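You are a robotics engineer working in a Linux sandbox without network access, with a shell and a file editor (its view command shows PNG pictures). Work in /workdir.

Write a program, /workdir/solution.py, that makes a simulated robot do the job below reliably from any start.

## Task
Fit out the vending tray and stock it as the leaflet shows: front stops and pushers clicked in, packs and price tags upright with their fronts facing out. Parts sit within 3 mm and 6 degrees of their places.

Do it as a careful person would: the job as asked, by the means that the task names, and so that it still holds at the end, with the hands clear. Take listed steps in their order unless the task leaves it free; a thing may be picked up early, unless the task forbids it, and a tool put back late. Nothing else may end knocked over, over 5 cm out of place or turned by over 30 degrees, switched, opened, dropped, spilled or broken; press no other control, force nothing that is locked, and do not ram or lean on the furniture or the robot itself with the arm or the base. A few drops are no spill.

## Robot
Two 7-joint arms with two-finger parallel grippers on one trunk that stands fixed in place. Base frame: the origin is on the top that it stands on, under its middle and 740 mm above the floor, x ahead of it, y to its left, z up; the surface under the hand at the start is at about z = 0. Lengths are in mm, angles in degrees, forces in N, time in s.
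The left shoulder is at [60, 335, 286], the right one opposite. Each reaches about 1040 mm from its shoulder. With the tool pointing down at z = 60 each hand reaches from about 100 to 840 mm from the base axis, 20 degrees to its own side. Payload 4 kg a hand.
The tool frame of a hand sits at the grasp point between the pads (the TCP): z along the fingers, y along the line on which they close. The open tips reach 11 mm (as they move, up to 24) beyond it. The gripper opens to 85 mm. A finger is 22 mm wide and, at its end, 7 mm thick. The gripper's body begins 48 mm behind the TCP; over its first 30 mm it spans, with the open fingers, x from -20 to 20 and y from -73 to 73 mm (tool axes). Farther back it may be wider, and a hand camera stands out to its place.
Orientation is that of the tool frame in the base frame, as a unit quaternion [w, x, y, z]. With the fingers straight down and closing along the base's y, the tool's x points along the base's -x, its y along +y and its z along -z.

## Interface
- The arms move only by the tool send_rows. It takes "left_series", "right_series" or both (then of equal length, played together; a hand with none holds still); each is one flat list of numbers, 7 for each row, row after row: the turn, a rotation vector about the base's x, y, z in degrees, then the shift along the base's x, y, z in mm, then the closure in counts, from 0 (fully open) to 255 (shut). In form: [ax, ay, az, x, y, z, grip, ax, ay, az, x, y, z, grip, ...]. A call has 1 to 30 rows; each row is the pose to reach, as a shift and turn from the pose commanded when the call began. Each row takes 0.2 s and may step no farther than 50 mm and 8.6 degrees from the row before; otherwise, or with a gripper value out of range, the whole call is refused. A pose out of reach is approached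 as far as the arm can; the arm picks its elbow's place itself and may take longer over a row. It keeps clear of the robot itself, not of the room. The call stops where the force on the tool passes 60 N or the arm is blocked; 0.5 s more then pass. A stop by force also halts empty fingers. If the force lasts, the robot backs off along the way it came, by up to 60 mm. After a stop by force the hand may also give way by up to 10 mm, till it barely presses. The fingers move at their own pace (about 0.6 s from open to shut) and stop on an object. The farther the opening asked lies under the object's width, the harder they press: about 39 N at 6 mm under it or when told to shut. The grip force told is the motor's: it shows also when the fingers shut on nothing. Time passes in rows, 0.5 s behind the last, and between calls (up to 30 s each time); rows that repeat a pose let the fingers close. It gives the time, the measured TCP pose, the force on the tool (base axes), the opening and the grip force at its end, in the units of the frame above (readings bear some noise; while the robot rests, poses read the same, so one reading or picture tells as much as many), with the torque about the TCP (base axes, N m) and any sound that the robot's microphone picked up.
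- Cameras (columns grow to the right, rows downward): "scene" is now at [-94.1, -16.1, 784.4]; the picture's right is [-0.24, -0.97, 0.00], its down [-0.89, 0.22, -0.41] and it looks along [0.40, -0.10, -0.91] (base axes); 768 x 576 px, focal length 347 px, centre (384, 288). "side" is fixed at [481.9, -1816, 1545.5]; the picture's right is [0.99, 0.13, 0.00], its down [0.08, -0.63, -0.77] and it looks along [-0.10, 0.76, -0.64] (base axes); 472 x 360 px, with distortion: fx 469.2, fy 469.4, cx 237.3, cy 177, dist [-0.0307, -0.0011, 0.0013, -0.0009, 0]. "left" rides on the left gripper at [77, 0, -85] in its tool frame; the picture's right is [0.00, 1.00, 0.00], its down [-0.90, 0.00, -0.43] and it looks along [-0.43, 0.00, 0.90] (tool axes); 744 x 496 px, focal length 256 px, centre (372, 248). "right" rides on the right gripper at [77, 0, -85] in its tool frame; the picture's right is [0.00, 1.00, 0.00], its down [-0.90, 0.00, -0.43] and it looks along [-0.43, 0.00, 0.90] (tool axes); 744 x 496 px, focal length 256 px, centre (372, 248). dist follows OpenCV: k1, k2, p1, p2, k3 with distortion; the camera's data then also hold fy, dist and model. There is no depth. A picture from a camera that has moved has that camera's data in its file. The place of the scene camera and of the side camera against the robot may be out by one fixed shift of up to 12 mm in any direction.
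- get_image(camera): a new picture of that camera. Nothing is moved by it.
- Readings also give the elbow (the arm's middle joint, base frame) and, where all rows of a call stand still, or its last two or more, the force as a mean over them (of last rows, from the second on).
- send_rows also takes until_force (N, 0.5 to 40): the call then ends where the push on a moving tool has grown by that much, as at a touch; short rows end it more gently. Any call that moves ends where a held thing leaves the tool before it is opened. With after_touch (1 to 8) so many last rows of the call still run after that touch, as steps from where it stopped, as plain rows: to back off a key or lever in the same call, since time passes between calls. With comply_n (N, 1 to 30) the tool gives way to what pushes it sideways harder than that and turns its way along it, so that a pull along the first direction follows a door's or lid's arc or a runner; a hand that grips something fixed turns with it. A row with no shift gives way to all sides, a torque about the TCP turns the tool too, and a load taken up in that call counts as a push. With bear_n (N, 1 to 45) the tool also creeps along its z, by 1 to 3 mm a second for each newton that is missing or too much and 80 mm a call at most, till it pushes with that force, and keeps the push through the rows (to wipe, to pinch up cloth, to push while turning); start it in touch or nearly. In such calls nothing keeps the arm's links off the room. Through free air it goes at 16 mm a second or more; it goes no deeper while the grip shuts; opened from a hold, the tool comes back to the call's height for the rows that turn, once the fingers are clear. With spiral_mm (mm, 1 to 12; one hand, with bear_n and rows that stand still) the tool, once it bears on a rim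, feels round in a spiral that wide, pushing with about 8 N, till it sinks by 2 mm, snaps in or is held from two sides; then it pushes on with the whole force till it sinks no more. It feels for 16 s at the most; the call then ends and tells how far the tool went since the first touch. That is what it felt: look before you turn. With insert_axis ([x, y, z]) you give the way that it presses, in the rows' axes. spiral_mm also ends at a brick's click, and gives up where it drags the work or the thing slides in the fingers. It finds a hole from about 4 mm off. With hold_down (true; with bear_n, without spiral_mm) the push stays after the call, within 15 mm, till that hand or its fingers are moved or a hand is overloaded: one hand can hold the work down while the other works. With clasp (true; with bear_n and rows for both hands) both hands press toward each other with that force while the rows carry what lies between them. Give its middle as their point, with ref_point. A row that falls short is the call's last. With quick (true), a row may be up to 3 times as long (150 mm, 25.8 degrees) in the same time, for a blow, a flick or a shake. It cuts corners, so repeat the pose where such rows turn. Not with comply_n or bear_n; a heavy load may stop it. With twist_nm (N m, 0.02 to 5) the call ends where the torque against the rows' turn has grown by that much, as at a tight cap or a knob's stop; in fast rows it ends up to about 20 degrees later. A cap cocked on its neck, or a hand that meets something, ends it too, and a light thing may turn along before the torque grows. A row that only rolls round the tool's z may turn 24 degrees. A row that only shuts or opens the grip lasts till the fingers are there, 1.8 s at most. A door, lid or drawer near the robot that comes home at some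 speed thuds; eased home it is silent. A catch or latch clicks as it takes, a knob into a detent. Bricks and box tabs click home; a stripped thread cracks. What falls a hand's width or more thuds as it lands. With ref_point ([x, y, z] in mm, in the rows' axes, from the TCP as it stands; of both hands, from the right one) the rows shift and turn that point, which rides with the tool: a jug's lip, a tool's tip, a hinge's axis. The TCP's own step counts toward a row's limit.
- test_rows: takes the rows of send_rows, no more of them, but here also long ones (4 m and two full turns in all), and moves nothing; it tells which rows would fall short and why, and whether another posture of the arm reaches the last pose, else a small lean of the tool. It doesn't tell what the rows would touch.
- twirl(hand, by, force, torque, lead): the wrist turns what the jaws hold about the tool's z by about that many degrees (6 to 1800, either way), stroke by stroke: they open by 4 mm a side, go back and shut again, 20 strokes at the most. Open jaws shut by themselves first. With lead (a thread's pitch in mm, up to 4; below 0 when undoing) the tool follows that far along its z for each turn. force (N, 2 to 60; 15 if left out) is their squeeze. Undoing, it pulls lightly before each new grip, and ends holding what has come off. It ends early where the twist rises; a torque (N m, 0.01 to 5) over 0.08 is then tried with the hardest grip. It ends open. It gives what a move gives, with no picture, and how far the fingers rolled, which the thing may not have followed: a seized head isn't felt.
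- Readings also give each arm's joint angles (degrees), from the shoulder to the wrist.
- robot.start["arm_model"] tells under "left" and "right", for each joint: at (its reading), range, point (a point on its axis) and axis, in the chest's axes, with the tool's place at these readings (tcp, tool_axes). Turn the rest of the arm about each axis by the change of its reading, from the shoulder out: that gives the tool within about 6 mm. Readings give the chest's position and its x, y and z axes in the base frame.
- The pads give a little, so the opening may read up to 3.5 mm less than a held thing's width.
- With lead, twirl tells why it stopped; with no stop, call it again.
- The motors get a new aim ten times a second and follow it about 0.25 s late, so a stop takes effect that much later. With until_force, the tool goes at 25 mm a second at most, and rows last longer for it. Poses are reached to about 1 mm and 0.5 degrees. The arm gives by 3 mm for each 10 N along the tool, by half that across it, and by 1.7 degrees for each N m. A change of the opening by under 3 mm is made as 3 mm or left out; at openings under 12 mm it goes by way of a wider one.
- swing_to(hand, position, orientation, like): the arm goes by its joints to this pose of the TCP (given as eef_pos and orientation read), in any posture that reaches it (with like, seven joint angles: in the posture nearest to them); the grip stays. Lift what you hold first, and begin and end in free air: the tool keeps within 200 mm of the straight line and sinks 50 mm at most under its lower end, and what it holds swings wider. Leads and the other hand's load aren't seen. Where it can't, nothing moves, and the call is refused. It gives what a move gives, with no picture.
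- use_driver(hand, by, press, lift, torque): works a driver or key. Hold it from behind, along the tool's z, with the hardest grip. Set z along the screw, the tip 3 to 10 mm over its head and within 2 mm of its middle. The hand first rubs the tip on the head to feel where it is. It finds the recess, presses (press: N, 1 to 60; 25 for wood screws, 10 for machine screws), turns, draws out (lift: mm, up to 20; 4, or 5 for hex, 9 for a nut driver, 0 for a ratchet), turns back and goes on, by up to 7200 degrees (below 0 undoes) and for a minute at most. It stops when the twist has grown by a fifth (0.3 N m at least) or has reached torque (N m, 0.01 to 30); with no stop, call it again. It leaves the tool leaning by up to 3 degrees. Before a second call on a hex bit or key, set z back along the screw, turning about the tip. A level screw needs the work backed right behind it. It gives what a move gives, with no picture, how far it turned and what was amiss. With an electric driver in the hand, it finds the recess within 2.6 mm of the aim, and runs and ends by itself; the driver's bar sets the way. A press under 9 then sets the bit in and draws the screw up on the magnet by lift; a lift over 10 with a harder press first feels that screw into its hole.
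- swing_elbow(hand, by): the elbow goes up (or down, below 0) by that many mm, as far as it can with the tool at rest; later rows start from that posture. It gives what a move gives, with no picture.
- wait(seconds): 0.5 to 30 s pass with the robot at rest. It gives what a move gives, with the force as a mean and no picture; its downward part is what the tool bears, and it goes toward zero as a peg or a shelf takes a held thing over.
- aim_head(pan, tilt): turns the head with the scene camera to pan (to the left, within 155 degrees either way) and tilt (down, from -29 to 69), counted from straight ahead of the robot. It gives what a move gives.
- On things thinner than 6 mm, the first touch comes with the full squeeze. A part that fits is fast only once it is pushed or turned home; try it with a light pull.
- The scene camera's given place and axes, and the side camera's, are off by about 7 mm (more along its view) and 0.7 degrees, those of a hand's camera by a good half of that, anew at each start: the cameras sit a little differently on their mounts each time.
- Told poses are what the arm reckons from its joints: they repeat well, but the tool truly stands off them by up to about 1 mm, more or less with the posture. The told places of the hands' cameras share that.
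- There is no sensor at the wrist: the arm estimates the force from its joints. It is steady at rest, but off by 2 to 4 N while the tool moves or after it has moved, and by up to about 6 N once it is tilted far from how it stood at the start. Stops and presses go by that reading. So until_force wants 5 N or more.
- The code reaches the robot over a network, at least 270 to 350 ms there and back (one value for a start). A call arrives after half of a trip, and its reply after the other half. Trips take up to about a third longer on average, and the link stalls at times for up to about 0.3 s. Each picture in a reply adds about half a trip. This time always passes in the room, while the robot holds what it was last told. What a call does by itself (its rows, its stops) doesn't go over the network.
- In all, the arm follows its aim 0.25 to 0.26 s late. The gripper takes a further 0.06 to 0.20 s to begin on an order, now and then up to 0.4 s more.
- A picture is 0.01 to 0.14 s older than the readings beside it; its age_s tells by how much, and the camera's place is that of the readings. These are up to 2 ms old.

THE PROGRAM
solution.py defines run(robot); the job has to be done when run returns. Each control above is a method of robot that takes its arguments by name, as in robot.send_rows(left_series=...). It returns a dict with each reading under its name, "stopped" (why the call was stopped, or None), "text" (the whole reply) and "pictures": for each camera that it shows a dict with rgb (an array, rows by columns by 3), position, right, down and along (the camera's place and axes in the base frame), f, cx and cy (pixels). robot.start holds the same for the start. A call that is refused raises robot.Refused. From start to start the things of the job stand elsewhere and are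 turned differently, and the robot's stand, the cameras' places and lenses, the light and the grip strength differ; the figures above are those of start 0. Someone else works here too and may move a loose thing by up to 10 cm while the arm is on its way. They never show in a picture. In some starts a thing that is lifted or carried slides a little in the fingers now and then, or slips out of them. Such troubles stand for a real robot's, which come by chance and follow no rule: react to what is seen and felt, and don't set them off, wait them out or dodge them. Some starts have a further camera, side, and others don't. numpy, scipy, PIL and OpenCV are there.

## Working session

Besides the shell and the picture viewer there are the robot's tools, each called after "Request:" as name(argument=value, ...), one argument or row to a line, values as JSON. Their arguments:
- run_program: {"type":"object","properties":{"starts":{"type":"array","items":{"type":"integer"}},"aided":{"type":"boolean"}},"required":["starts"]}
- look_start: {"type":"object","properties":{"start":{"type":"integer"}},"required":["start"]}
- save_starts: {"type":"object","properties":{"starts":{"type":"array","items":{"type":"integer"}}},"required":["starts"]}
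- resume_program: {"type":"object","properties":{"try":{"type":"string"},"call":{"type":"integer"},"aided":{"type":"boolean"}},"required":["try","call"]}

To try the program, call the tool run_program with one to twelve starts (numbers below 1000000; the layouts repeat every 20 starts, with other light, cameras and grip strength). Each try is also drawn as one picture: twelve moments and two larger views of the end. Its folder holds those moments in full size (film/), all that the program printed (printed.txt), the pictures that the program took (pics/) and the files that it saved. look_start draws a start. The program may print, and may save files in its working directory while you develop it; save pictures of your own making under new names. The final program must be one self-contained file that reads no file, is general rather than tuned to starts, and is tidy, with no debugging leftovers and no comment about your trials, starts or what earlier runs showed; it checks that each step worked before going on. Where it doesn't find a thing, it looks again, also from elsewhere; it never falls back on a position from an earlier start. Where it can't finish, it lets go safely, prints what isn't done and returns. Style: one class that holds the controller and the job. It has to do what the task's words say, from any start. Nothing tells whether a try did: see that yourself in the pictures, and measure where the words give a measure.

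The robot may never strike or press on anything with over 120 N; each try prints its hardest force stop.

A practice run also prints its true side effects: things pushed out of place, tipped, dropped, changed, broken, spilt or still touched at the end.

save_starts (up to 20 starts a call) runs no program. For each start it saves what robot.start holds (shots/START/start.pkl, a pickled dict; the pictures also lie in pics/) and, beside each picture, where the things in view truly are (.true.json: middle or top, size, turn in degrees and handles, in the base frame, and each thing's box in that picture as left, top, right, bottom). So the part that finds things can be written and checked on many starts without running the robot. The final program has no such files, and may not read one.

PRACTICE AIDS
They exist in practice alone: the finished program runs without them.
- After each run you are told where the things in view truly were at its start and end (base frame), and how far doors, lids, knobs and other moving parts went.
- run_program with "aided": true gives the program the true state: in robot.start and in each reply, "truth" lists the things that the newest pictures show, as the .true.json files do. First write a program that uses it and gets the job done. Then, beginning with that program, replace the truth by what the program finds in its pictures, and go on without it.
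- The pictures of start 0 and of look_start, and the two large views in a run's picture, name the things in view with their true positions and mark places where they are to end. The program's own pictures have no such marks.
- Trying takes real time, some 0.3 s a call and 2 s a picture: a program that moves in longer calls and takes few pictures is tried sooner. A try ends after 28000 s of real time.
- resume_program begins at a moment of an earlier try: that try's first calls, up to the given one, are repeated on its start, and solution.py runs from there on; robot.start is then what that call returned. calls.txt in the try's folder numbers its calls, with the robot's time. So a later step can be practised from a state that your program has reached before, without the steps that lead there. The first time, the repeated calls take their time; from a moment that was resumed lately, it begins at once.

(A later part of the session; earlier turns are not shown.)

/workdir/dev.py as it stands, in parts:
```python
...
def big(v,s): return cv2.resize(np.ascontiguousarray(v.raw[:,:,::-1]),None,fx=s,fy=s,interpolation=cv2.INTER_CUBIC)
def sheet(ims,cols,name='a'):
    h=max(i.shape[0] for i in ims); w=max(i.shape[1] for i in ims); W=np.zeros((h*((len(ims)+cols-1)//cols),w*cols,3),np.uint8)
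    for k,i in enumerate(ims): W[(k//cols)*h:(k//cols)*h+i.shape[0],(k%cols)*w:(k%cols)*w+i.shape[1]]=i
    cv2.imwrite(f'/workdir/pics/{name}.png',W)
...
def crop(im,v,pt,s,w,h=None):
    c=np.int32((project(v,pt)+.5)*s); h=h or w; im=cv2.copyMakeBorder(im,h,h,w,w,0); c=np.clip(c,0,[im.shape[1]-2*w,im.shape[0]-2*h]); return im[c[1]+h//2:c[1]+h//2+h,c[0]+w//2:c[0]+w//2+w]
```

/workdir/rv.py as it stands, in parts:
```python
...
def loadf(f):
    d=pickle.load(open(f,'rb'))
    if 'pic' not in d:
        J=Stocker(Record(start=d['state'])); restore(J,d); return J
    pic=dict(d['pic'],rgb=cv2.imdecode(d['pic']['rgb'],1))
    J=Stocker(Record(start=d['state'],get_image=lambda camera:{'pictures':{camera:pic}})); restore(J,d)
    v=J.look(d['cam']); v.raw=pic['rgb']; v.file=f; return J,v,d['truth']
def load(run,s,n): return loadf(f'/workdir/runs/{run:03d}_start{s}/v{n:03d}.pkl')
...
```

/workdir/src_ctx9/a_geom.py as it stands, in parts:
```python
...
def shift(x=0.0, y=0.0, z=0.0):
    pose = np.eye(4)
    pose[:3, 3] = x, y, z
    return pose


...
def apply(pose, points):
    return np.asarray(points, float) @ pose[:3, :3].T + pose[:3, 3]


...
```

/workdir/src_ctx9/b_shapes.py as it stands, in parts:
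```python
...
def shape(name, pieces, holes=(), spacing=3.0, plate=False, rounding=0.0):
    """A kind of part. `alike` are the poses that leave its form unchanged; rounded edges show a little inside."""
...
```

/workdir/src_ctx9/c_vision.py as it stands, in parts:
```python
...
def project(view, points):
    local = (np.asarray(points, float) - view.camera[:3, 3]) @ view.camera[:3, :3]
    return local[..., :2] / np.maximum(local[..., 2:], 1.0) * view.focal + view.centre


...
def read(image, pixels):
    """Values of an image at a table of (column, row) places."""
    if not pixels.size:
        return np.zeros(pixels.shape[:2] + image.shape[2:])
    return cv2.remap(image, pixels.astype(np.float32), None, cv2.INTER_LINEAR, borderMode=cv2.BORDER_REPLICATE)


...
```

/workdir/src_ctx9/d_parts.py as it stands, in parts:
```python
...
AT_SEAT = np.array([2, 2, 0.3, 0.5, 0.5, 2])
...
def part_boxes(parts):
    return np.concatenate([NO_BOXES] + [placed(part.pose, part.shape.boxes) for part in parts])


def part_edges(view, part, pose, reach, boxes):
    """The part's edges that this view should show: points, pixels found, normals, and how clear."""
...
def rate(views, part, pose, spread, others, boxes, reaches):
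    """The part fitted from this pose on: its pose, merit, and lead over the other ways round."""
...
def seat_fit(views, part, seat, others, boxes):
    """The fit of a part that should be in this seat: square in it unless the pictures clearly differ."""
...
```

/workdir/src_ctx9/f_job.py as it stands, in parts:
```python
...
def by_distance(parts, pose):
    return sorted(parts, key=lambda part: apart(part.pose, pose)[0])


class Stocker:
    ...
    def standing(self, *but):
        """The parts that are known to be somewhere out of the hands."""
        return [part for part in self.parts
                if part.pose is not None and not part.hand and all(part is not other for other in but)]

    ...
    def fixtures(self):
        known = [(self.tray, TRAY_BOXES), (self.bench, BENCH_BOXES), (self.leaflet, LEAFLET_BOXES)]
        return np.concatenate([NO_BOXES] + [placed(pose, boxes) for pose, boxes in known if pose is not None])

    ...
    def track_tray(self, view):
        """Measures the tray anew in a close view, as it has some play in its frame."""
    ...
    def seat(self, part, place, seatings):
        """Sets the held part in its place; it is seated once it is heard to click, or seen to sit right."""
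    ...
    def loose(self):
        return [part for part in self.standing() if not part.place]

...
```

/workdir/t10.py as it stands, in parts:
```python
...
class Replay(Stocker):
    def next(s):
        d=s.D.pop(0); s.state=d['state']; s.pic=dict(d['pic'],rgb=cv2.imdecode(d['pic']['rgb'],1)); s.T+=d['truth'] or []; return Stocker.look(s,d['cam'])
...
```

View /workdir/pics/a.png

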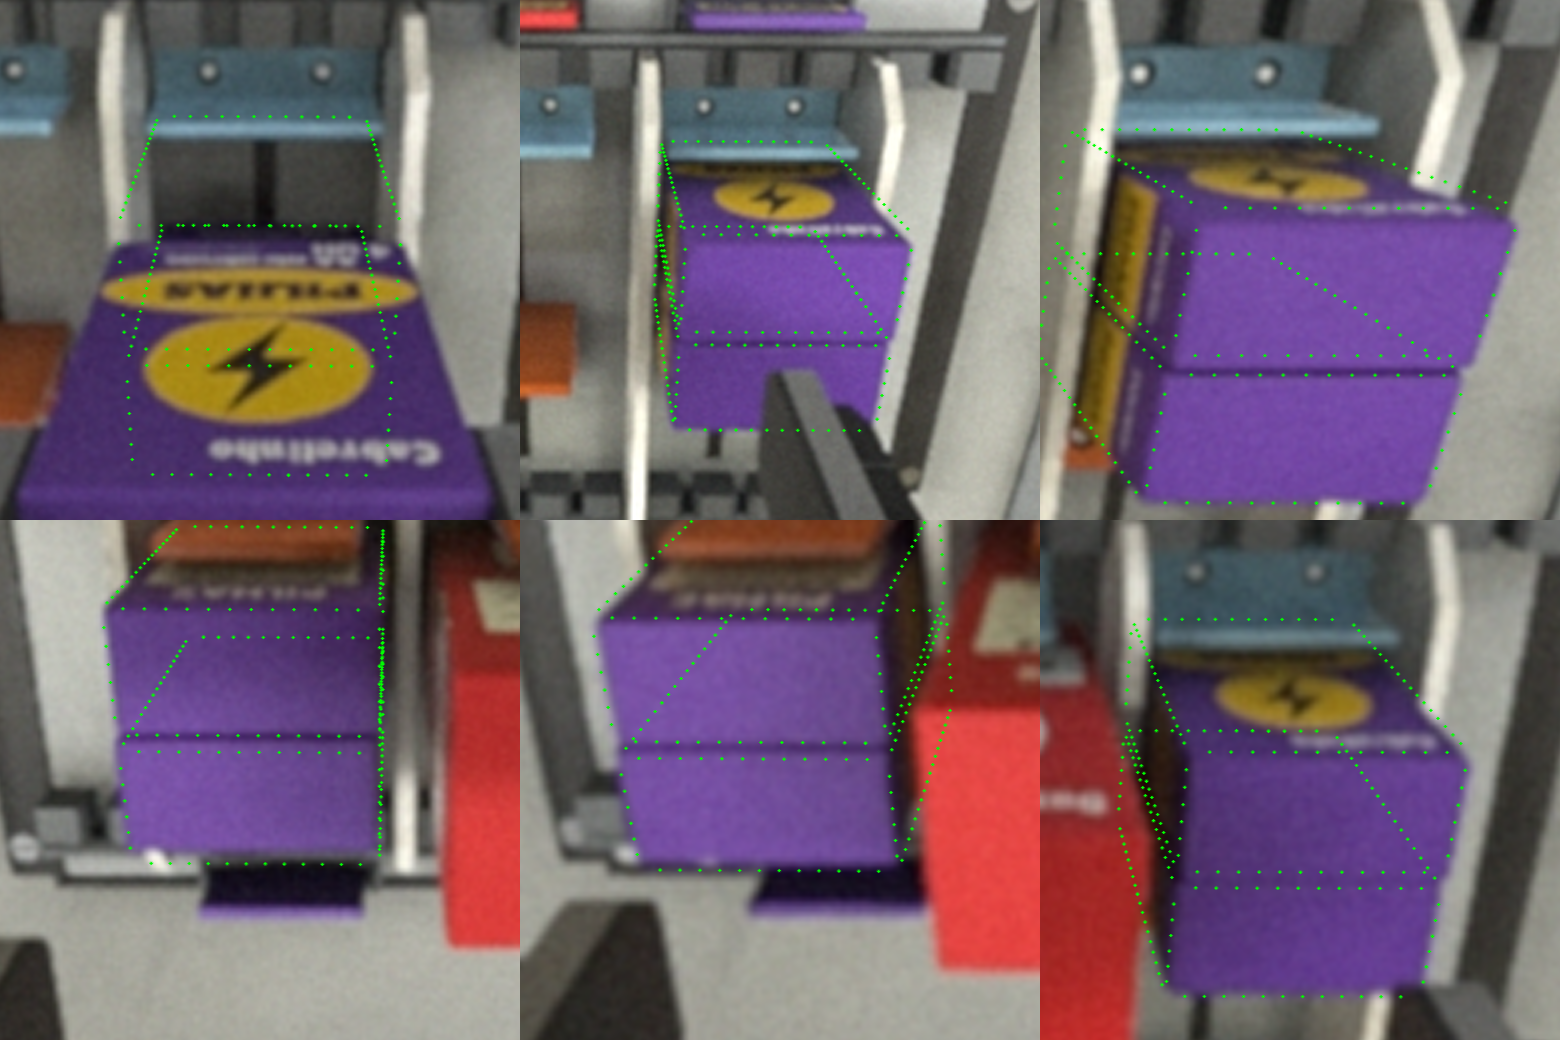

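```bash
cd /workdir; cat t11.py; echo ------; cat t12.py; echo -----; cat src/c_vision.py | sed -n 1,130p; ls runs/018_start95 | grep -v "^[vc][0-9]" 
```

```text
from rv import *
def insp(run,s):
    L=open(f'runs/{run:03d}_start{s}/log.txt').read().split('- inspect')[1]
    import re; return [int(n) for n in re.findall(r'look (\d+)',L)]
if __name__=='__main__':
  run,s=map(int,sys.argv[1:3]); ns=insp(run,s)
  for n in ns:
    J,v,T=load(run,s,n); J.track_tray(v); print('view',n,v.camera[:3,3].round(),J.tray[:2,3].round(1))
    for pl in J.places[10:]:
        p=pl.part; seat=J.tray@pl.pose; txt=''
        for d in ((0,0),(0,3),(0,-3),(3,0),(-3,0)):
            f=rate([v],p,shift(*d)@seat,AT_SEAT,J.standing(p),J.fixtures(),(4,2.5,1.5)); txt+=f' | m{f.merit:.2f} '+str(apply(f.pose-seat,p.shape.middle)[:2].round(1))
        print('  ',pl.name[:26].ljust(26),f'sh{f.share:.2f}',txt)
------
# re-judge pack confirmations and inspections of recorded runs
from rv import *
import re
for a in sys.argv[1:]:
  for f in sorted(glob.glob(f'runs/{a}/log.txt')):
    d=f[:-7]; L=open(f).read().split('\n'); out=d[5:-1]; looks=[]; ins=False; done=False
    for i,l in enumerate(L):
        if ' look ' in l: looks.append(int(l.split()[2]))
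        if '- inspect' in l: ins=True
        if 'FIT' in l and 'pack' in l and not (ins and done):
            ns=looks[-2:] if ins else looks[-1:]; JV=[loadf(f'{d}v{n:03d}.pkl') for n in ns]; J=JV[-1][0]; V=[x[1] for x in JV]
            for v in V: J.track_tray(v)
            if ins: PL=[(pl,pl.part) for pl in J.places[13:]]; done=True; out+=' || '
            else:
                pl=J.open_places()[0]; seat=J.tray@pl.pose; PL=[(pl,by_distance(J.loose(),seat)[0])]
            for pl,p in PL:
                seat=J.tray@pl.pose; ft=seat_fit(V,p,seat,J.standing(p),J.fixtures()); g,an=difference(p.shape,ft.pose,seat)
                out+=f' {g:.1f}'+('*%s'%apply(ft.pose-seat,p.shape.middle).round(1) if g>2 or an>4 else '')
    print(out,flush=True)
-----


# ---------------------------------------------------------------- pictures

HUES = {"orange": (19, 8, 0.40, 2), "red": (358, 9, 0.36, 2), "purple": (267, 20, 0.28, 2),
        "teal": (187, 11, 0.38, 2), "blue": (200, 25, 0.10, 0.47)}  # hue, width, saturation span


def ramp(value, low, high):
    return np.clip((value - low) / (high - low), 0, 1)


def camera_pose(picture):
    pose = shift(*picture["position"])
    axes = np.array([picture["right"], picture["down"], picture["along"]], float).T
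    pose[:3, :3] = Rotation.from_matrix(axes).as_matrix()
    return pose


def make_view(picture):
    """A picture with its colour cast taken out, and its camera."""
    rgb = cv2.GaussianBlur(np.asarray(picture["rgb"], np.float32), (0, 0), 0.7) + 2
    light = rgb.mean(2)
    usable = (light > 0.6 * np.percentile(light, 70)) & (rgb.max(2) < 252)
    tints = (rgb / light[..., None])[usable][::7]
    cast = np.median(tints, 0)
    cast = np.median(tints[np.abs(tints - cast).max(1) < 0.06], 0)
    gain = 1 / (cast * np.median(light[usable]))
    rgb = (rgb * gain).astype(np.float32)
    told = camera_pose(picture)
    return Record(rgb=rgb, light=rgb.mean(2), ceiling=257 * gain.mean(), told=told, camera=told, focal=float(picture["f"]),
                  centre=np.array([picture["cx"], picture["cy"]]) - 0.5, maps={},
                  blind=np.zeros(light.shape, bool), screens=np.zeros((0, 4, 4)))


def project(view, points):
    local = (np.asarray(points, float) - view.camera[:3, 3]) @ view.camera[:3, :3]
    return local[..., :2] / np.maximum(local[..., 2:], 1.0) * view.focal + view.centre


def back_project(view, pixels, height):
    """Where the rays of these pixels meet the level plane at this height."""
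    pixels = np.asarray(pixels, float)
    rays = np.concatenate([(pixels - view.centre) / view.focal, np.ones(pixels.shape[:-1] + (1,))], -1)
    rays = rays @ view.camera[:3, :3].T
    return view.camera[:3, 3] + rays * (height - view.camera[2, 3]) / np.minimum(rays[..., 2:], -1e-3)


def in_frame(view, pixels, margin=4):
    return np.all((pixels > margin) & (pixels < np.array(view.light.shape[::-1]) - 1 - margin), -1)


def read(image, pixels):
    """Values of an image at a table of (column, row) places."""
    if not pixels.size:
        return np.zeros(pixels.shape[:2] + image.shape[2:])
    return cv2.remap(image, pixels.astype(np.float32), None, cv2.INTER_LINEAR, borderMode=cv2.BORDER_REPLICATE)


def fill(image, outline, value=1):
    points = np.round(np.clip(outline, -2e4, 2e4) * 8).astype(np.int32)
    cv2.fillConvexPoly(image, cv2.convexHull(points), value, shift=3)


def box_mask(view, boxes):
    """The pixels that these boxes cover."""
    mask = np.zeros(view.light.shape, np.uint8)
    for points in corners(boxes):
        depth = (points - view.camera[:3, 3]) @ view.camera[:3, 2] - 15
        front, behind = depth > 0, depth <= 0
        if front.any():
            share = (depth[front, None] / (depth[front, None] - depth[behind]))[..., None]
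            cuts = points[front, None] + share * (points[behind] - points[front, None])
            fill(mask, project(view, np.vstack([points[front], cuts.reshape(-1, 3)])))
    return mask > 0


def level_grid(centre, half, step, height):
    """Points of a level square; rows run along x and columns along y."""
    line = np.arange(-int(half / step), int(half / step) + 1) * step
    x, y = np.meshgrid(centre[0] + line, centre[1] + line, indexing="ij")
    return np.stack([x, y, np.full_like(x, height)], -1)


def rectify(view, image, grid):
    pixels = project(view, grid).astype(np.float32)
    return cv2.remap(image, pixels[..., 0], pixels[..., 1], cv2.INTER_LINEAR)


def strongest_edge(strength, offsets, width):
    """Place and strength of the best edge in each profile, the near ones preferred."""
    peak = np.zeros_like(strength, bool)
    peak[:, 1:-1] = (strength[:, 1:-1] >= strength[:, :-2]) & (strength[:, 1:-1] > strength[:, 2:])
    worth = np.sqrt(np.maximum(strength, 0)) * peak * np.exp(-0.5 * (offsets / width) ** 2)
    k = np.clip(worth.argmax(1), 1, len(offsets) - 2)
    rows = np.arange(len(k))
    a, b, c = strength[rows, k - 1], strength[rows, k], strength[rows, k + 1]
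    fine = np.clip(0.5 * (a - c) / np.minimum(a - 2 * b + c, -1e-9), -0.5, 0.5)
    return offsets[k] + fine * (offsets[1] - offsets[0]), b * peak[rows, k]


def image_normals(view, points, tangents):
    pixels = project(view, points)
    along = unit(project(view, points + 0.5 * tangents) - pixels)
    return pixels, np.stack([-along[:, 1], along[:, 0]], -1), along


def profiles(image, pixels, normals, along, reach):
    """Image values across each edge point, smoothed along the edge."""
    offsets = np.arange(-reach - 1.0, reach + 1.01, 0.5)
    places = pixels[:, None] + offsets[:, None] * normals[:, None]
    return offsets, sum(read(image, places + k * along[:, None]) for k in (-1.2, 0, 1.2)) / 3


def unseen(view, points, pixels, normals, boxes, margin=2.0):
    """Which edge points lie out of the picture, or behind or just beside one of the boxes."""
    origin = view.camera[:3, 3]
    depth = np.linalg.norm(points - origin, axis=1)
    beside = normals @ view.camera[:3, :2].T * (margin * depth / view.focal)[:, None]
    hidden = ~in_frame(view, pixels)
    for side in (-1, 1):
        hidden |= box_hits(origin, unit(points + side * beside - origin), boxes) < depth - 2.5
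    return hidden


# ---------------------------------------------------------------- finding the tray

def borders(x, y, z, counts):
    """Points round a dark level rectangle, each with the direction from dark to bright."""
    along_x, along_y = (np.linspace(*span, count + 2)[1:-1] for span, count in zip((x, y), counts))
calls.txt
film
film.png
log.txt
pics
printed.txt
solution.py
```

```bash
cd /workdir; export OMP_NUM_THREADS=1; cat > t20.py <<'E'
from rv import *
run,s=map(int,sys.argv[1:3]); k=int(sys.argv[3]); ims=[]
for n in sys.argv[4:]:
    J,v,T=load(run,s,int(n)); J.track_tray(v); pl=J.places[k]; seat=J.tray@pl.pose; P=apply(seat,(0,0,60))
    p=pl.part or by_distance(J.loose(),seat)[0]
    z=int(np.clip(round(520/(2*42*256/np.linalg.norm(v.camera[:3,3]-P))),1,8))
    for dx in (0,2.5):
        f=rate([v],p,seat@shift(dx),AT_SEAT,J.standing(p),J.fixtures(),(4,2.5,1.5))
        print(n,dx,f'{f.merit:.2f}',apply(f.pose-seat,p.shape.middle))
        im=big(v,z); things=np.concatenate([J.fixtures(),part_boxes(J.standing(p))])
        L,px,nr,cl,w=part_edges(v,p,f.pose,2.5,things)
        for a,b,c,ww in zip((project(v,apply(f.pose,L))+.5)*z-.5,(px+.5)*z-.5,cl,w):
            cv2.circle(im,tuple(np.int32(a).tolist()),1,(0,255,0),-1)
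            if c>0.1: cv2.circle(im,tuple(np.int32(b).tolist()),int(1+2*c*ww+.5),(0,0,255),1)
        ims.append(crop(im,v,P,z,520))
sheet(ims,2 if len(ims)<6 else 3)
E
python3 t20.py 18 95 14 88 101 100
```

```text
88 0 0.63 [ 0.72 -0.02  0.01]
88 2.5 0.64 [ 1.82 -0.02 -0.  ]
101 0 0.64 [ 0.08  0.52 -0.  ]
101 2.5 0.64 [ 1.27  0.55 -0.02]
100 0 0.69 [ 0.72  0.2  -0.01]
100 2.5 0.69 [1.6  0.23 0.02]
```

View /workdir/pics/a.png

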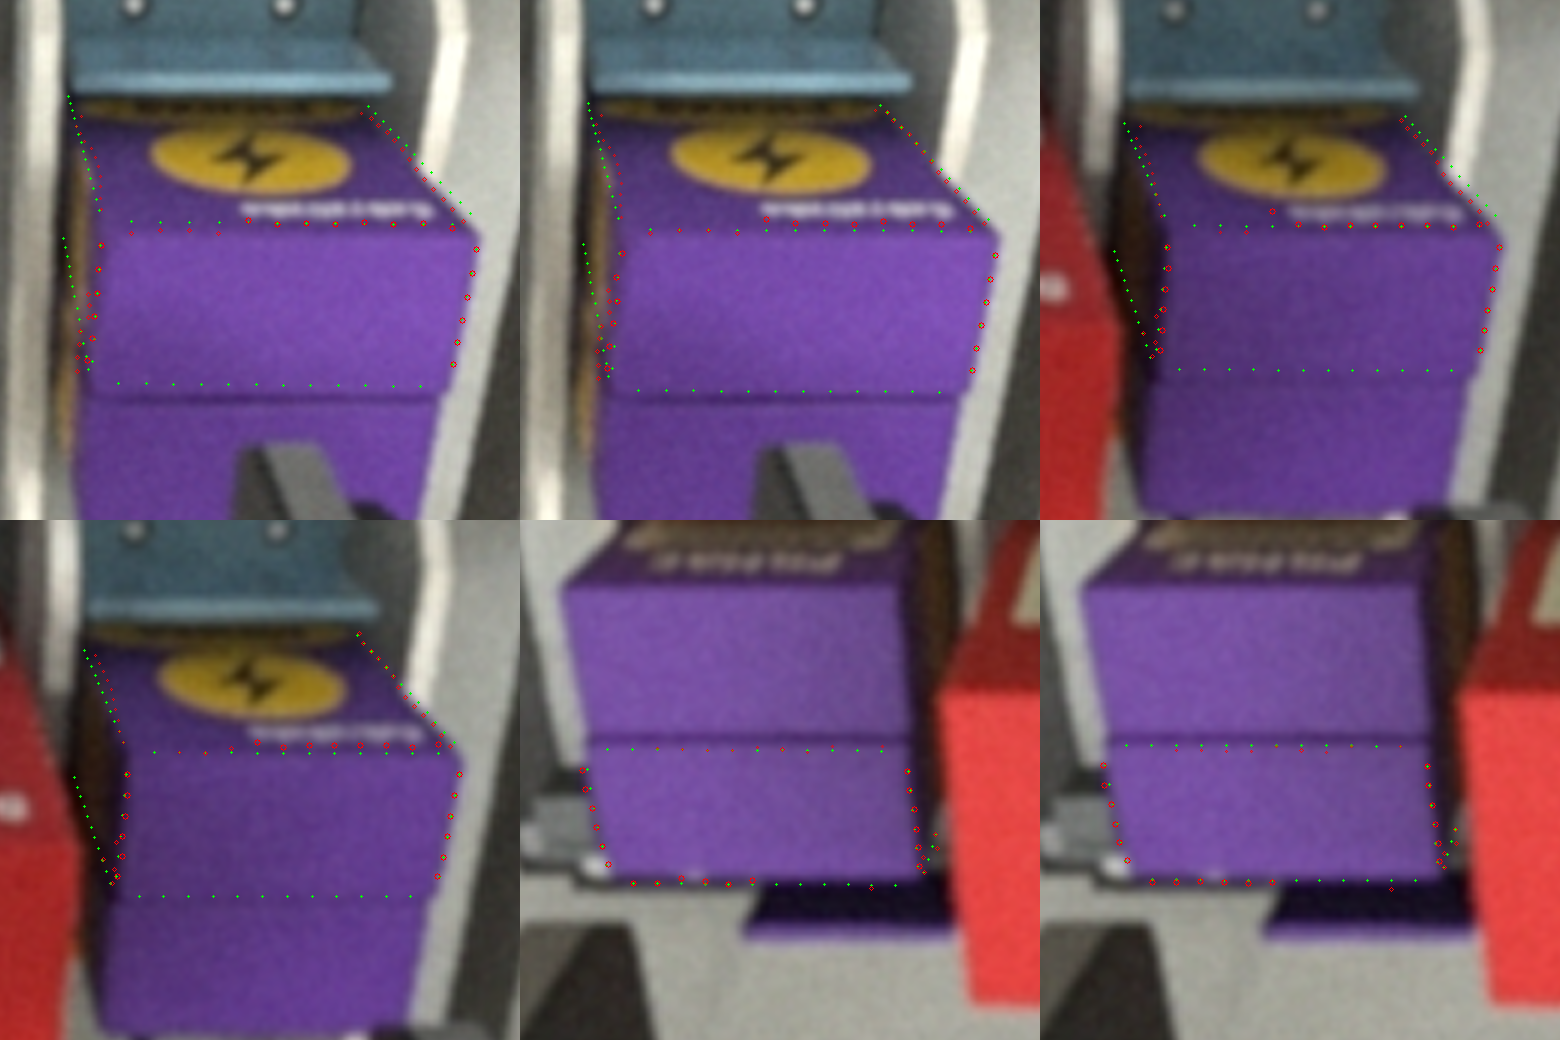

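```bash
cd /workdir; for d in runs/0*; do n=$(grep -c "FIT.*pack.*true-est" $d/log.txt 2>/dev/null); m=$(grep -c "FIT.*pack" $d/log.txt 2>/dev/null); [ "$m" != "0" ] && [ -n "$m" ] && echo -n "$d:$n/$m "; done; echo; grep -h "FIT.*pack.*true-est" runs/*/log.txt | head -20; du -sh runs
```

```text
runs/011_start0:15/15 runs/011_start1:15/15 runs/011_start10:13/15 runs/011_start13:13/15 runs/013_start2:10/10 runs/013_start20:10/10 runs/013_start23:10/10 runs/013_start25:10/10 runs/013_start26:10/10 runs/013_start32:1/1 runs/013_start33:10/10 runs/013_start34:10/10 runs/013_start37:11/11 runs/013_start4:11/11 runs/016_start40:0/10 runs/016_start41:0/11 runs/016_start43:0/10 runs/016_start46:0/10 runs/016_start47:0/10 runs/016_start48:0/11 runs/016_start50:0/10 runs/016_start52:0/10 runs/016_start55:0/10 runs/016_start57:0/10 runs/017_start61:0/10 runs/017_start62:0/10 runs/017_start64:0/10 runs/017_start65:0/10 runs/017_start69:0/10 runs/017_start71:0/10 runs/017_start73:0/10 runs/017_start74:0/10 runs/017_start76:0/10 runs/017_start78:0/10 runs/017_start79:0/14 runs/018_start80:0/31 runs/018_start82:0/10 runs/018_start83:0/10 runs/018_start84:0/16 runs/018_start86:0/14 runs/018_start87:0/12 runs/018_start88:0/10 runs/018_start90:0/11 runs/018_start92:0/19 runs/018_start95:0/13 runs/018_start97:0/10 runs/018_start99:0/10 
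1032.7   FIT purple small pack m0.76 sh0.75 L2 [-0.4 -0.3  0. ] 0.1 true-est [ 1.2 -0.8  0. ] yaw -0 tilt 0
1085.6   FIT purple small pack m0.71 sh0.37 L0 [-0.5 -0.4  0. ] 0.1 true-est [-1.6 -0.9  0. ] yaw -0 tilt 0
1119.9   FIT teal small pack m0.73 sh0.86 L0 [0.3 0.4 0. ] 0.3 true-est [ 0.6 -0.9  0. ] yaw -0 tilt 0
1154.5   FIT teal small pack m0.74 sh0.54 L1 [0.1 0.9 0. ] 0.1 true-est [-0.1 -0.1  0. ] yaw -0 tilt 0
1188.3   FIT red large pack m0.76 sh0.94 L3 [ 0.2 -0.3  0. ] 0.2 true-est [ 0.5 -0.9  0.5] yaw -0 tilt 0
1200.8   FIT purple small pack m0.85 sh0.46 L0 [-1.7  0.9 -1.4] 1.8 true-est [-3.8  0.2  0. ] yaw -0 tilt 0
1200.8   FIT purple small pack m0.59 sh0.85 L1 [-2.8  0.6  0. ] 0.3 true-est [-3.8  0.2  0. ] yaw -0 tilt 0
1200.8   FIT purple small pack m0.66 sh0.87 L2 [-1.8 -0.6 -0. ] 0.2 true-est [-1.3 -0.7  0. ] yaw -0 tilt 0
1200.8   FIT purple small pack m0.64 sh0.52 L0 [-0.2 -0.   0. ] 0.2 true-est [-1.3 -0.7  0. ] yaw -0 tilt 0
1200.8   FIT teal small pack m0.84 sh0.49 L1 [ 0.6 -0.5  0. ] 0.4 true-est [ 0.4 -0.8  0. ] yaw -0 tilt 0
1200.8   FIT teal small pack m0.66 sh0.80 L0 [ 0.3  0.3 -0. ] 0.0 true-est [ 0.4 -0.8  0. ] yaw -0 tilt 0
1200.8   FIT teal small pack m0.71 sh0.89 L3 [ 0.4  0.6 -0. ] 0.3 true-est [-0.1  0.3  0. ] yaw -0 tilt 0
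1200.8   FIT teal small pack m0.78 sh0.53 L1 [-0.1  0.4  0. ] 0.1 true-est [-0.1  0.3  0. ] yaw -0 tilt 0
1200.8   FIT red large pack m0.67 sh0.97 L5 [ 0.7 -0.   0. ] 0.1 true-est [ 0.5 -0.8  0.5] yaw -0 tilt 0
1200.8   FIT red large pack m0.78 sh0.94 L5 [ 0.2 -0.   0. ] 0.2 true-est [ 0.5 -0.8  0.5] yaw -0 tilt 0
 655.9   FIT purple small pack m0.76 sh1.00 L6 [-0.6 -0.  -0. ] 0.2 true-est [0.2 0.3 0. ] yaw 0 tilt 0
 698.3   FIT purple small pack m0.66 sh0.87 L3 [-0.6 -0.7 -0. ] 0.2 true-est [ 0.7 -0.8  0. ] yaw 0 tilt 0
 757.4   FIT teal small pack m0.74 sh0.97 L5 [-0.1  0.9 -0. ] 0.1 true-est [ 1.5 -0.1  0. ] yaw 0 tilt 0
 791.4   FIT teal small pack m0.72 sh0.88 L4 [-0.6  0.4  0. ] 0.1 true-est [ 0.  -0.9  0. ] yaw 0 tilt 0
 835.9   FIT red large pack m0.81 sh0.97 L5 [-0.4  0.4  0. ] 0.3 true-est [1.  1.1 0.5] yaw 0 tilt 0
6.4G	runs
```

```bash
cd /workdir; export OMP_NUM_THREADS=1; cat > t21.py <<'E'
# pack seat fits on recorded views, with the seat wrongly assumed; errors against truth (aided) or the unshifted fit
from rv import *
import re
if len(sys.argv)>2: exec(open(sys.argv[2]).read())
def cases(pat):
  for f in sorted(sum((glob.glob(f'runs/{a}/log.txt') for a in pat.split(',')),[])):
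    d=f[:-7]; L=open(f).read().split('\n'); looks=[]; last=None
    for l in L:
        if ' look ' in l: looks.append(int(l.split()[2]))
        if 'OK' in l and 'pack' in l: yield d,looks[-1:],l.split('OK ')[1].strip()
    if '- inspect' in '\n'.join(L):
        for k in range(13,18): yield d,looks[-2:],k
E=[];R=[]
for d,ns,name in cases(sys.argv[1]):
    try: JV=[loadf(f'{d}v{n:03d}.pkl') for n in ns]
    except Exception as e: print(d,e); continue
    J=JV[-1][0]; V=[x[1] for x in JV]; T=JV[-1][2]
    for p in J.parts: vars(p).setdefault('fallen',False)
    for v in V: J.track_tray(v)
    pl=J.places[name] if isinstance(name,int) else next(q for q in J.places if q.name==name); seat=J.tray@pl.pose
    p=pl.part if isinstance(name,int) else by_distance(J.loose(),seat)[0]
    if p is None: continue
    def off(q):
        c=apply(J.tray@q.pose,q.shape.middle); m=[t['centre']-c for t in T or [] if np.allclose(sorted(t['size']),sorted(q.shape.size),atol=1.1) and np.linalg.norm(c-t['centre'])<8]
        return m[0][:2] if m else None
    res=[apply(seat_fit(V,p,seat@shift(*o),J.standing(p),J.fixtures()).pose-seat,p.shape.middle)[:2] for o in ((0,0),(2.5,0),(-2.5,0),(0,2.5),(0,-2.5))]
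    res=np.array(res); true=None
    if T:
        base=[o for o in map(off,J.places[4:10]) if o is not None]
        if off(pl) is not None and len(base)>1: true=off(pl)-np.mean(base,0)
    spread=np.linalg.norm(res-np.median(res,0),axis=1); R.append(spread.max())
    if true is not None: E.append(res-true)
    if spread.max()>0.7 or (true is not None and np.abs(res[0]-true).max()>1.2) or np.linalg.norm(res[0])>1.6: print(d[5:-1],ns,pl.name[:26],'fit',res[0].round(1),'x',res[1:3,0].round(1),'y',res[3:,1].round(1),'true',None if true is None else true.round(1),flush=True)
R=np.array(R); print('n',len(R),'spread mean',R.mean().round(2),'>.7',(R>.7).sum(),'>1.2',(R>1.2).sum())
if E: E=np.array(E); print('n',len(E),'bias',E[:,0].mean(0),'std',E[:,0].std(0),'all',E.reshape(-1,2).std(0))
E
(time python3 t21.py '013_start*' > o1.txt) 2>&1 | grep real & python3 t21.py '018_start9*,018_start82,018_start83' > o2.txt; wait; tail -40 o1.txt; tail -40 o2.txt
```

```text
real	0m55.284s
013_start2 [86] teal small pack at x -49,  fit [-0.9  0.5] x [-0.7 -1.2] y [0.7 0.3] true [ 0.6 -0. ]
013_start2 [90, 91] purple small pack at x -22 fit [-1.   0.3] x [ 0.  -1.6] y [ 0.9 -0.2] true [-0.3  1. ]
013_start2 [90, 91] purple small pack at x -49 fit [-0.9 -0.2] x [-0.9 -1.8] y [ 0.5 -0.8] true [-0.8 -0. ]
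013_start2 [90, 91] teal small pack at x -22,  fit [-0.3  0.4] x [ 0.4 -0.9] y [ 1.1 -0.4] true [1.1 1. ]
013_start20 [83] red large pack at x -36, y fit [ 0.3 -0.6] x [0.5 0. ] y [ 0.2 -0.8] true [ 0.3 -1. ]
013_start20 [84, 85] purple small pack at x -22 fit [0.2 0.2] x [ 0.8 -0.5] y [ 0.8 -0.4] true [-0.2 -0. ]
013_start20 [84, 85] purple small pack at x -49 fit [-0.7 -0.5] x [-0.7 -1.4] y [ 0.2 -1.2] true [ 0.3 -0.9]
013_start20 [84, 85] teal small pack at x -22,  fit [-0.   0.1] x [ 0.7 -0.8] y [ 0.8 -0.6] true [-0.6 -0. ]
013_start20 [84, 85] teal small pack at x -49,  fit [0.7 0.2] x [2.  0.1] y [ 0.9 -0.5] true [1.9 0.1]
013_start20 [84, 85] red large pack at x -36, y fit [-0.4 -0.3] x [ 0.3 -1.1] y [ 0.2 -0.9] true [ 0.3 -1. ]
013_start23 [80] purple small pack at x -49 fit [-0.1 -0.8] x [ 0.8 -0.6] y [-0.3 -1.3] true [1. 0.]
013_start23 [92, 93] purple small pack at x -22 fit [ 1.5 -0.4] x [2.4 1.5] y [ 0.2 -1. ] true [ 2.6 -0. ]
013_start23 [92, 93] purple small pack at x -49 fit [ 0.4 -0.8] x [1.3 0.4] y [-0.2 -1.5] true [1.1 0.1]
013_start23 [92, 93] teal small pack at x -22,  fit [0.1 0.6] x [ 0.8 -0.6] y [ 1.2 -0.2] true [0. 1.]
013_start23 [92, 93] teal small pack at x -49,  fit [-0.3 -0. ] x [-0.3 -1. ] y [ 0.7 -0.7] true [-1.5  0.1]
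013_start23 [92, 93] red large pack at x -36, y fit [-0.  -0.2] x [ 0.7 -0.7] y [ 0.3 -0.8] true [0. 0.]
013_start25 [79, 80] purple small pack at x -22 fit [ 0.1 -0.2] x [ 0.8 -0.6] y [ 0.5 -0.9] true [-0.2 -0. ]
013_start25 [79, 80] purple small pack at x -49 fit [-0.8 -0.1] x [-0.8 -1.6] y [ 0.7 -0.7] true [0.3 0.1]
013_start25 [79, 80] teal small pack at x -22,  fit [ 1. -0.] x [1.7 1. ] y [ 0.7 -0.7] true [ 1.3 -0. ]
013_start25 [79, 80] teal small pack at x -49,  fit [1.  0.4] x [1.7 0.3] y [ 1.1 -0.3] true [0.8 0.1]
013_start25 [79, 80] red large pack at x -36, y fit [0.6 0.2] x [ 1.5 -0.2] y [ 0.8 -0.4] true [0.3 0. ]
013_start26 [84] teal small pack at x -22,  fit [1.4 1.1] x [1.8 1.4] y [1.4 1.1] true [1.3 0.5]
013_start26 [92, 93] purple small pack at x -22 fit [0.6 0. ] x [1.3 0.6] y [ 0.7 -0.6] true [0.4 0.5]
013_start26 [92, 93] purple small pack at x -49 fit [-0.5 -0.2] x [-0.5 -1.5] y [ 0.5 -0.9] true [-0.1 -0.5]
013_start26 [92, 93] teal small pack at x -22,  fit [0.5 0.5] x [1.2 0.5] y [ 1.4 -0.2] true [1.5 0.5]
013_start26 [92, 93] red large pack at x -36, y fit [ 0.  -0.5] x [ 0.9 -0.7] y [ 0.1 -1.1] true [ 0.1 -0.5]
013_start32 [63] purple small pack at x -22 fit [ 0.4 -1. ] x [0.6 0.2] y [-0.6 -1.2] true [ 1.9 -1. ]
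013_start33 [87] teal small pack at x -22,  fit [-0.9  0.7] x [-0.6 -1.3] y [0.9 0.4] true [ 0.3 -0. ]
013_start33 [95, 96] purple small pack at x -49 fit [-0.8 -0.1] x [-0.8 -1.6] y [ 0.4 -0.7] true [-1.2 -0. ]
013_start34 [80] red large pack at x -36, y fit [ 0.1 -0.3] x [ 0.3 -0.3] y [ 0.  -0.7] true [ 1.7 -0.5]
013_start34 [81, 82] purple small pack at x -49 fit [-0.2 -1.1] x [-0.2 -1. ] y [-0.3 -1.7] true [ 0.2 -0.6]
013_start37 [97] red large pack at x -36, y fit [ 0.1 -0.1] x [0.4 0.1] y [ 0.1 -0.4] true [1.5 0.5]
013_start37 [98, 99] purple small pack at x -22 fit [0.3 0.1] x [ 1.2 -0.4] y [ 0.7 -0.5] true [0.9 0.5]
013_start37 [98, 99] purple small pack at x -49 fit [-0.6 -0.4] x [-0.6 -1.6] y [ 0.2 -1. ] true [-1.6 -0.5]
013_start37 [98, 99] teal small pack at x -22,  fit [0.1 0.1] x [0.8 0.1] y [ 0.8 -0.6] true [-0.2 -0.5]
013_start4 [82] teal small pack at x -49,  fit [0.2 1.1] x [ 0.4 -0.1] y [1.4 1.1] true [1.6 1.1]
013_start4 [97, 98] purple small pack at x -22 fit [0.2 1.2] x [1.  0.2] y [1.7 0.6] true [0.7 1. ]
013_start4 [97, 98] purple small pack at x -49 fit [-0.1  0.8] x [-0.1 -0.9] y [1.4 0.1] true [0.2 1.1]
n 91 spread mean 0.58 >.7 31 >1.2 1
n 91 bias [-0.18  0.01] std [0.66 0.39] all [0.71 0.5 ]
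018_start82 [81, 82] purple small pack at x -49 fit [-0.2  0.3] x [-0.2 -1.2] y [ 0.8 -0.2] true None
018_start83 [149, 150] purple small pack at x -22 fit [ 0.3 -0.2] x [1.  0.3] y [ 0.4 -0.8] true None
018_start83 [149, 150] purple small pack at x -49 fit [-0.3 -0.3] x [-0.3 -1.2] y [ 0.3 -1. ] true None
018_start83 [149, 150] teal small pack at x -22,  fit [0.5 0.3] x [1.2 0.5] y [ 1.1 -0.4] true None
018_start83 [149, 150] teal small pack at x -49,  fit [0.7 0.1] x [0.7 0. ] y [ 0.8 -0.7] true None
018_start90 [90] purple small pack at x -49 fit [-1.9  0.3] x [-1.9 -2.1] y [1.4 0.3] true None
018_start90 [104, 105] purple small pack at x -22 fit [0.1 0.4] x [ 1.  -0.8] y [ 1.  -0.3] true None
018_start90 [104, 105] purple small pack at x -49 fit [-1.6  0.1] x [-1.6 -2.4] y [ 0.9 -0.5] true None
018_start90 [104, 105] red large pack at x -36, y fit [ 0.1 -0. ] x [ 0.8 -0.5] y [ 0.5 -0.6] true None
018_start92 [106] purple small pack at x -49 fit [ 0.2 -0.1] x [1.  0.2] y [ 0.3 -0.1] true None
018_start92 [132] teal small pack at x -49,  fit [-1.   0.1] x [-1.  -1.2] y [ 0.8 -0.3] true None
018_start92 [136, 137] purple small pack at x -49 fit [-0.1  0.5] x [-0.1 -0.9] y [ 1.1 -0. ] true None
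018_start95 [88] purple small pack at x -49 fit [ 0.7 -0. ] x [1.8 0.7] y [ 0.2 -0.5] true None
018_start95 [100, 101] purple small pack at x -22 fit [ 0.2 -0.2] x [ 0.9 -0.4] y [ 0.6 -0.9] true None
018_start95 [100, 101] purple small pack at x -49 fit [0.6 0.3] x [ 1.4 -0.2] y [ 1.  -0.3] true None
018_start95 [100, 101] teal small pack at x -22,  fit [0.5 0.9] x [1.1 0.5] y [1.6 0.3] true None
018_start95 [100, 101] red large pack at x -36, y fit [0.1 0.1] x [ 0.8 -0.7] y [ 0.8 -0.6] true None
018_start97 [83, 84] purple small pack at x -49 fit [-0.7  0.3] x [-0.7 -1.5] y [ 0.9 -0.3] true None
018_start97 [83, 84] teal small pack at x -22,  fit [0.2 0.7] x [0.9 0.2] y [1.4 0. ] true None
018_start99 [79, 80] purple small pack at x -49 fit [-0.  -0.3] x [ 0.8 -0.8] y [ 0.3 -0.9] true None
n 70 spread mean 0.58 >.7 20 >1.2 0
```

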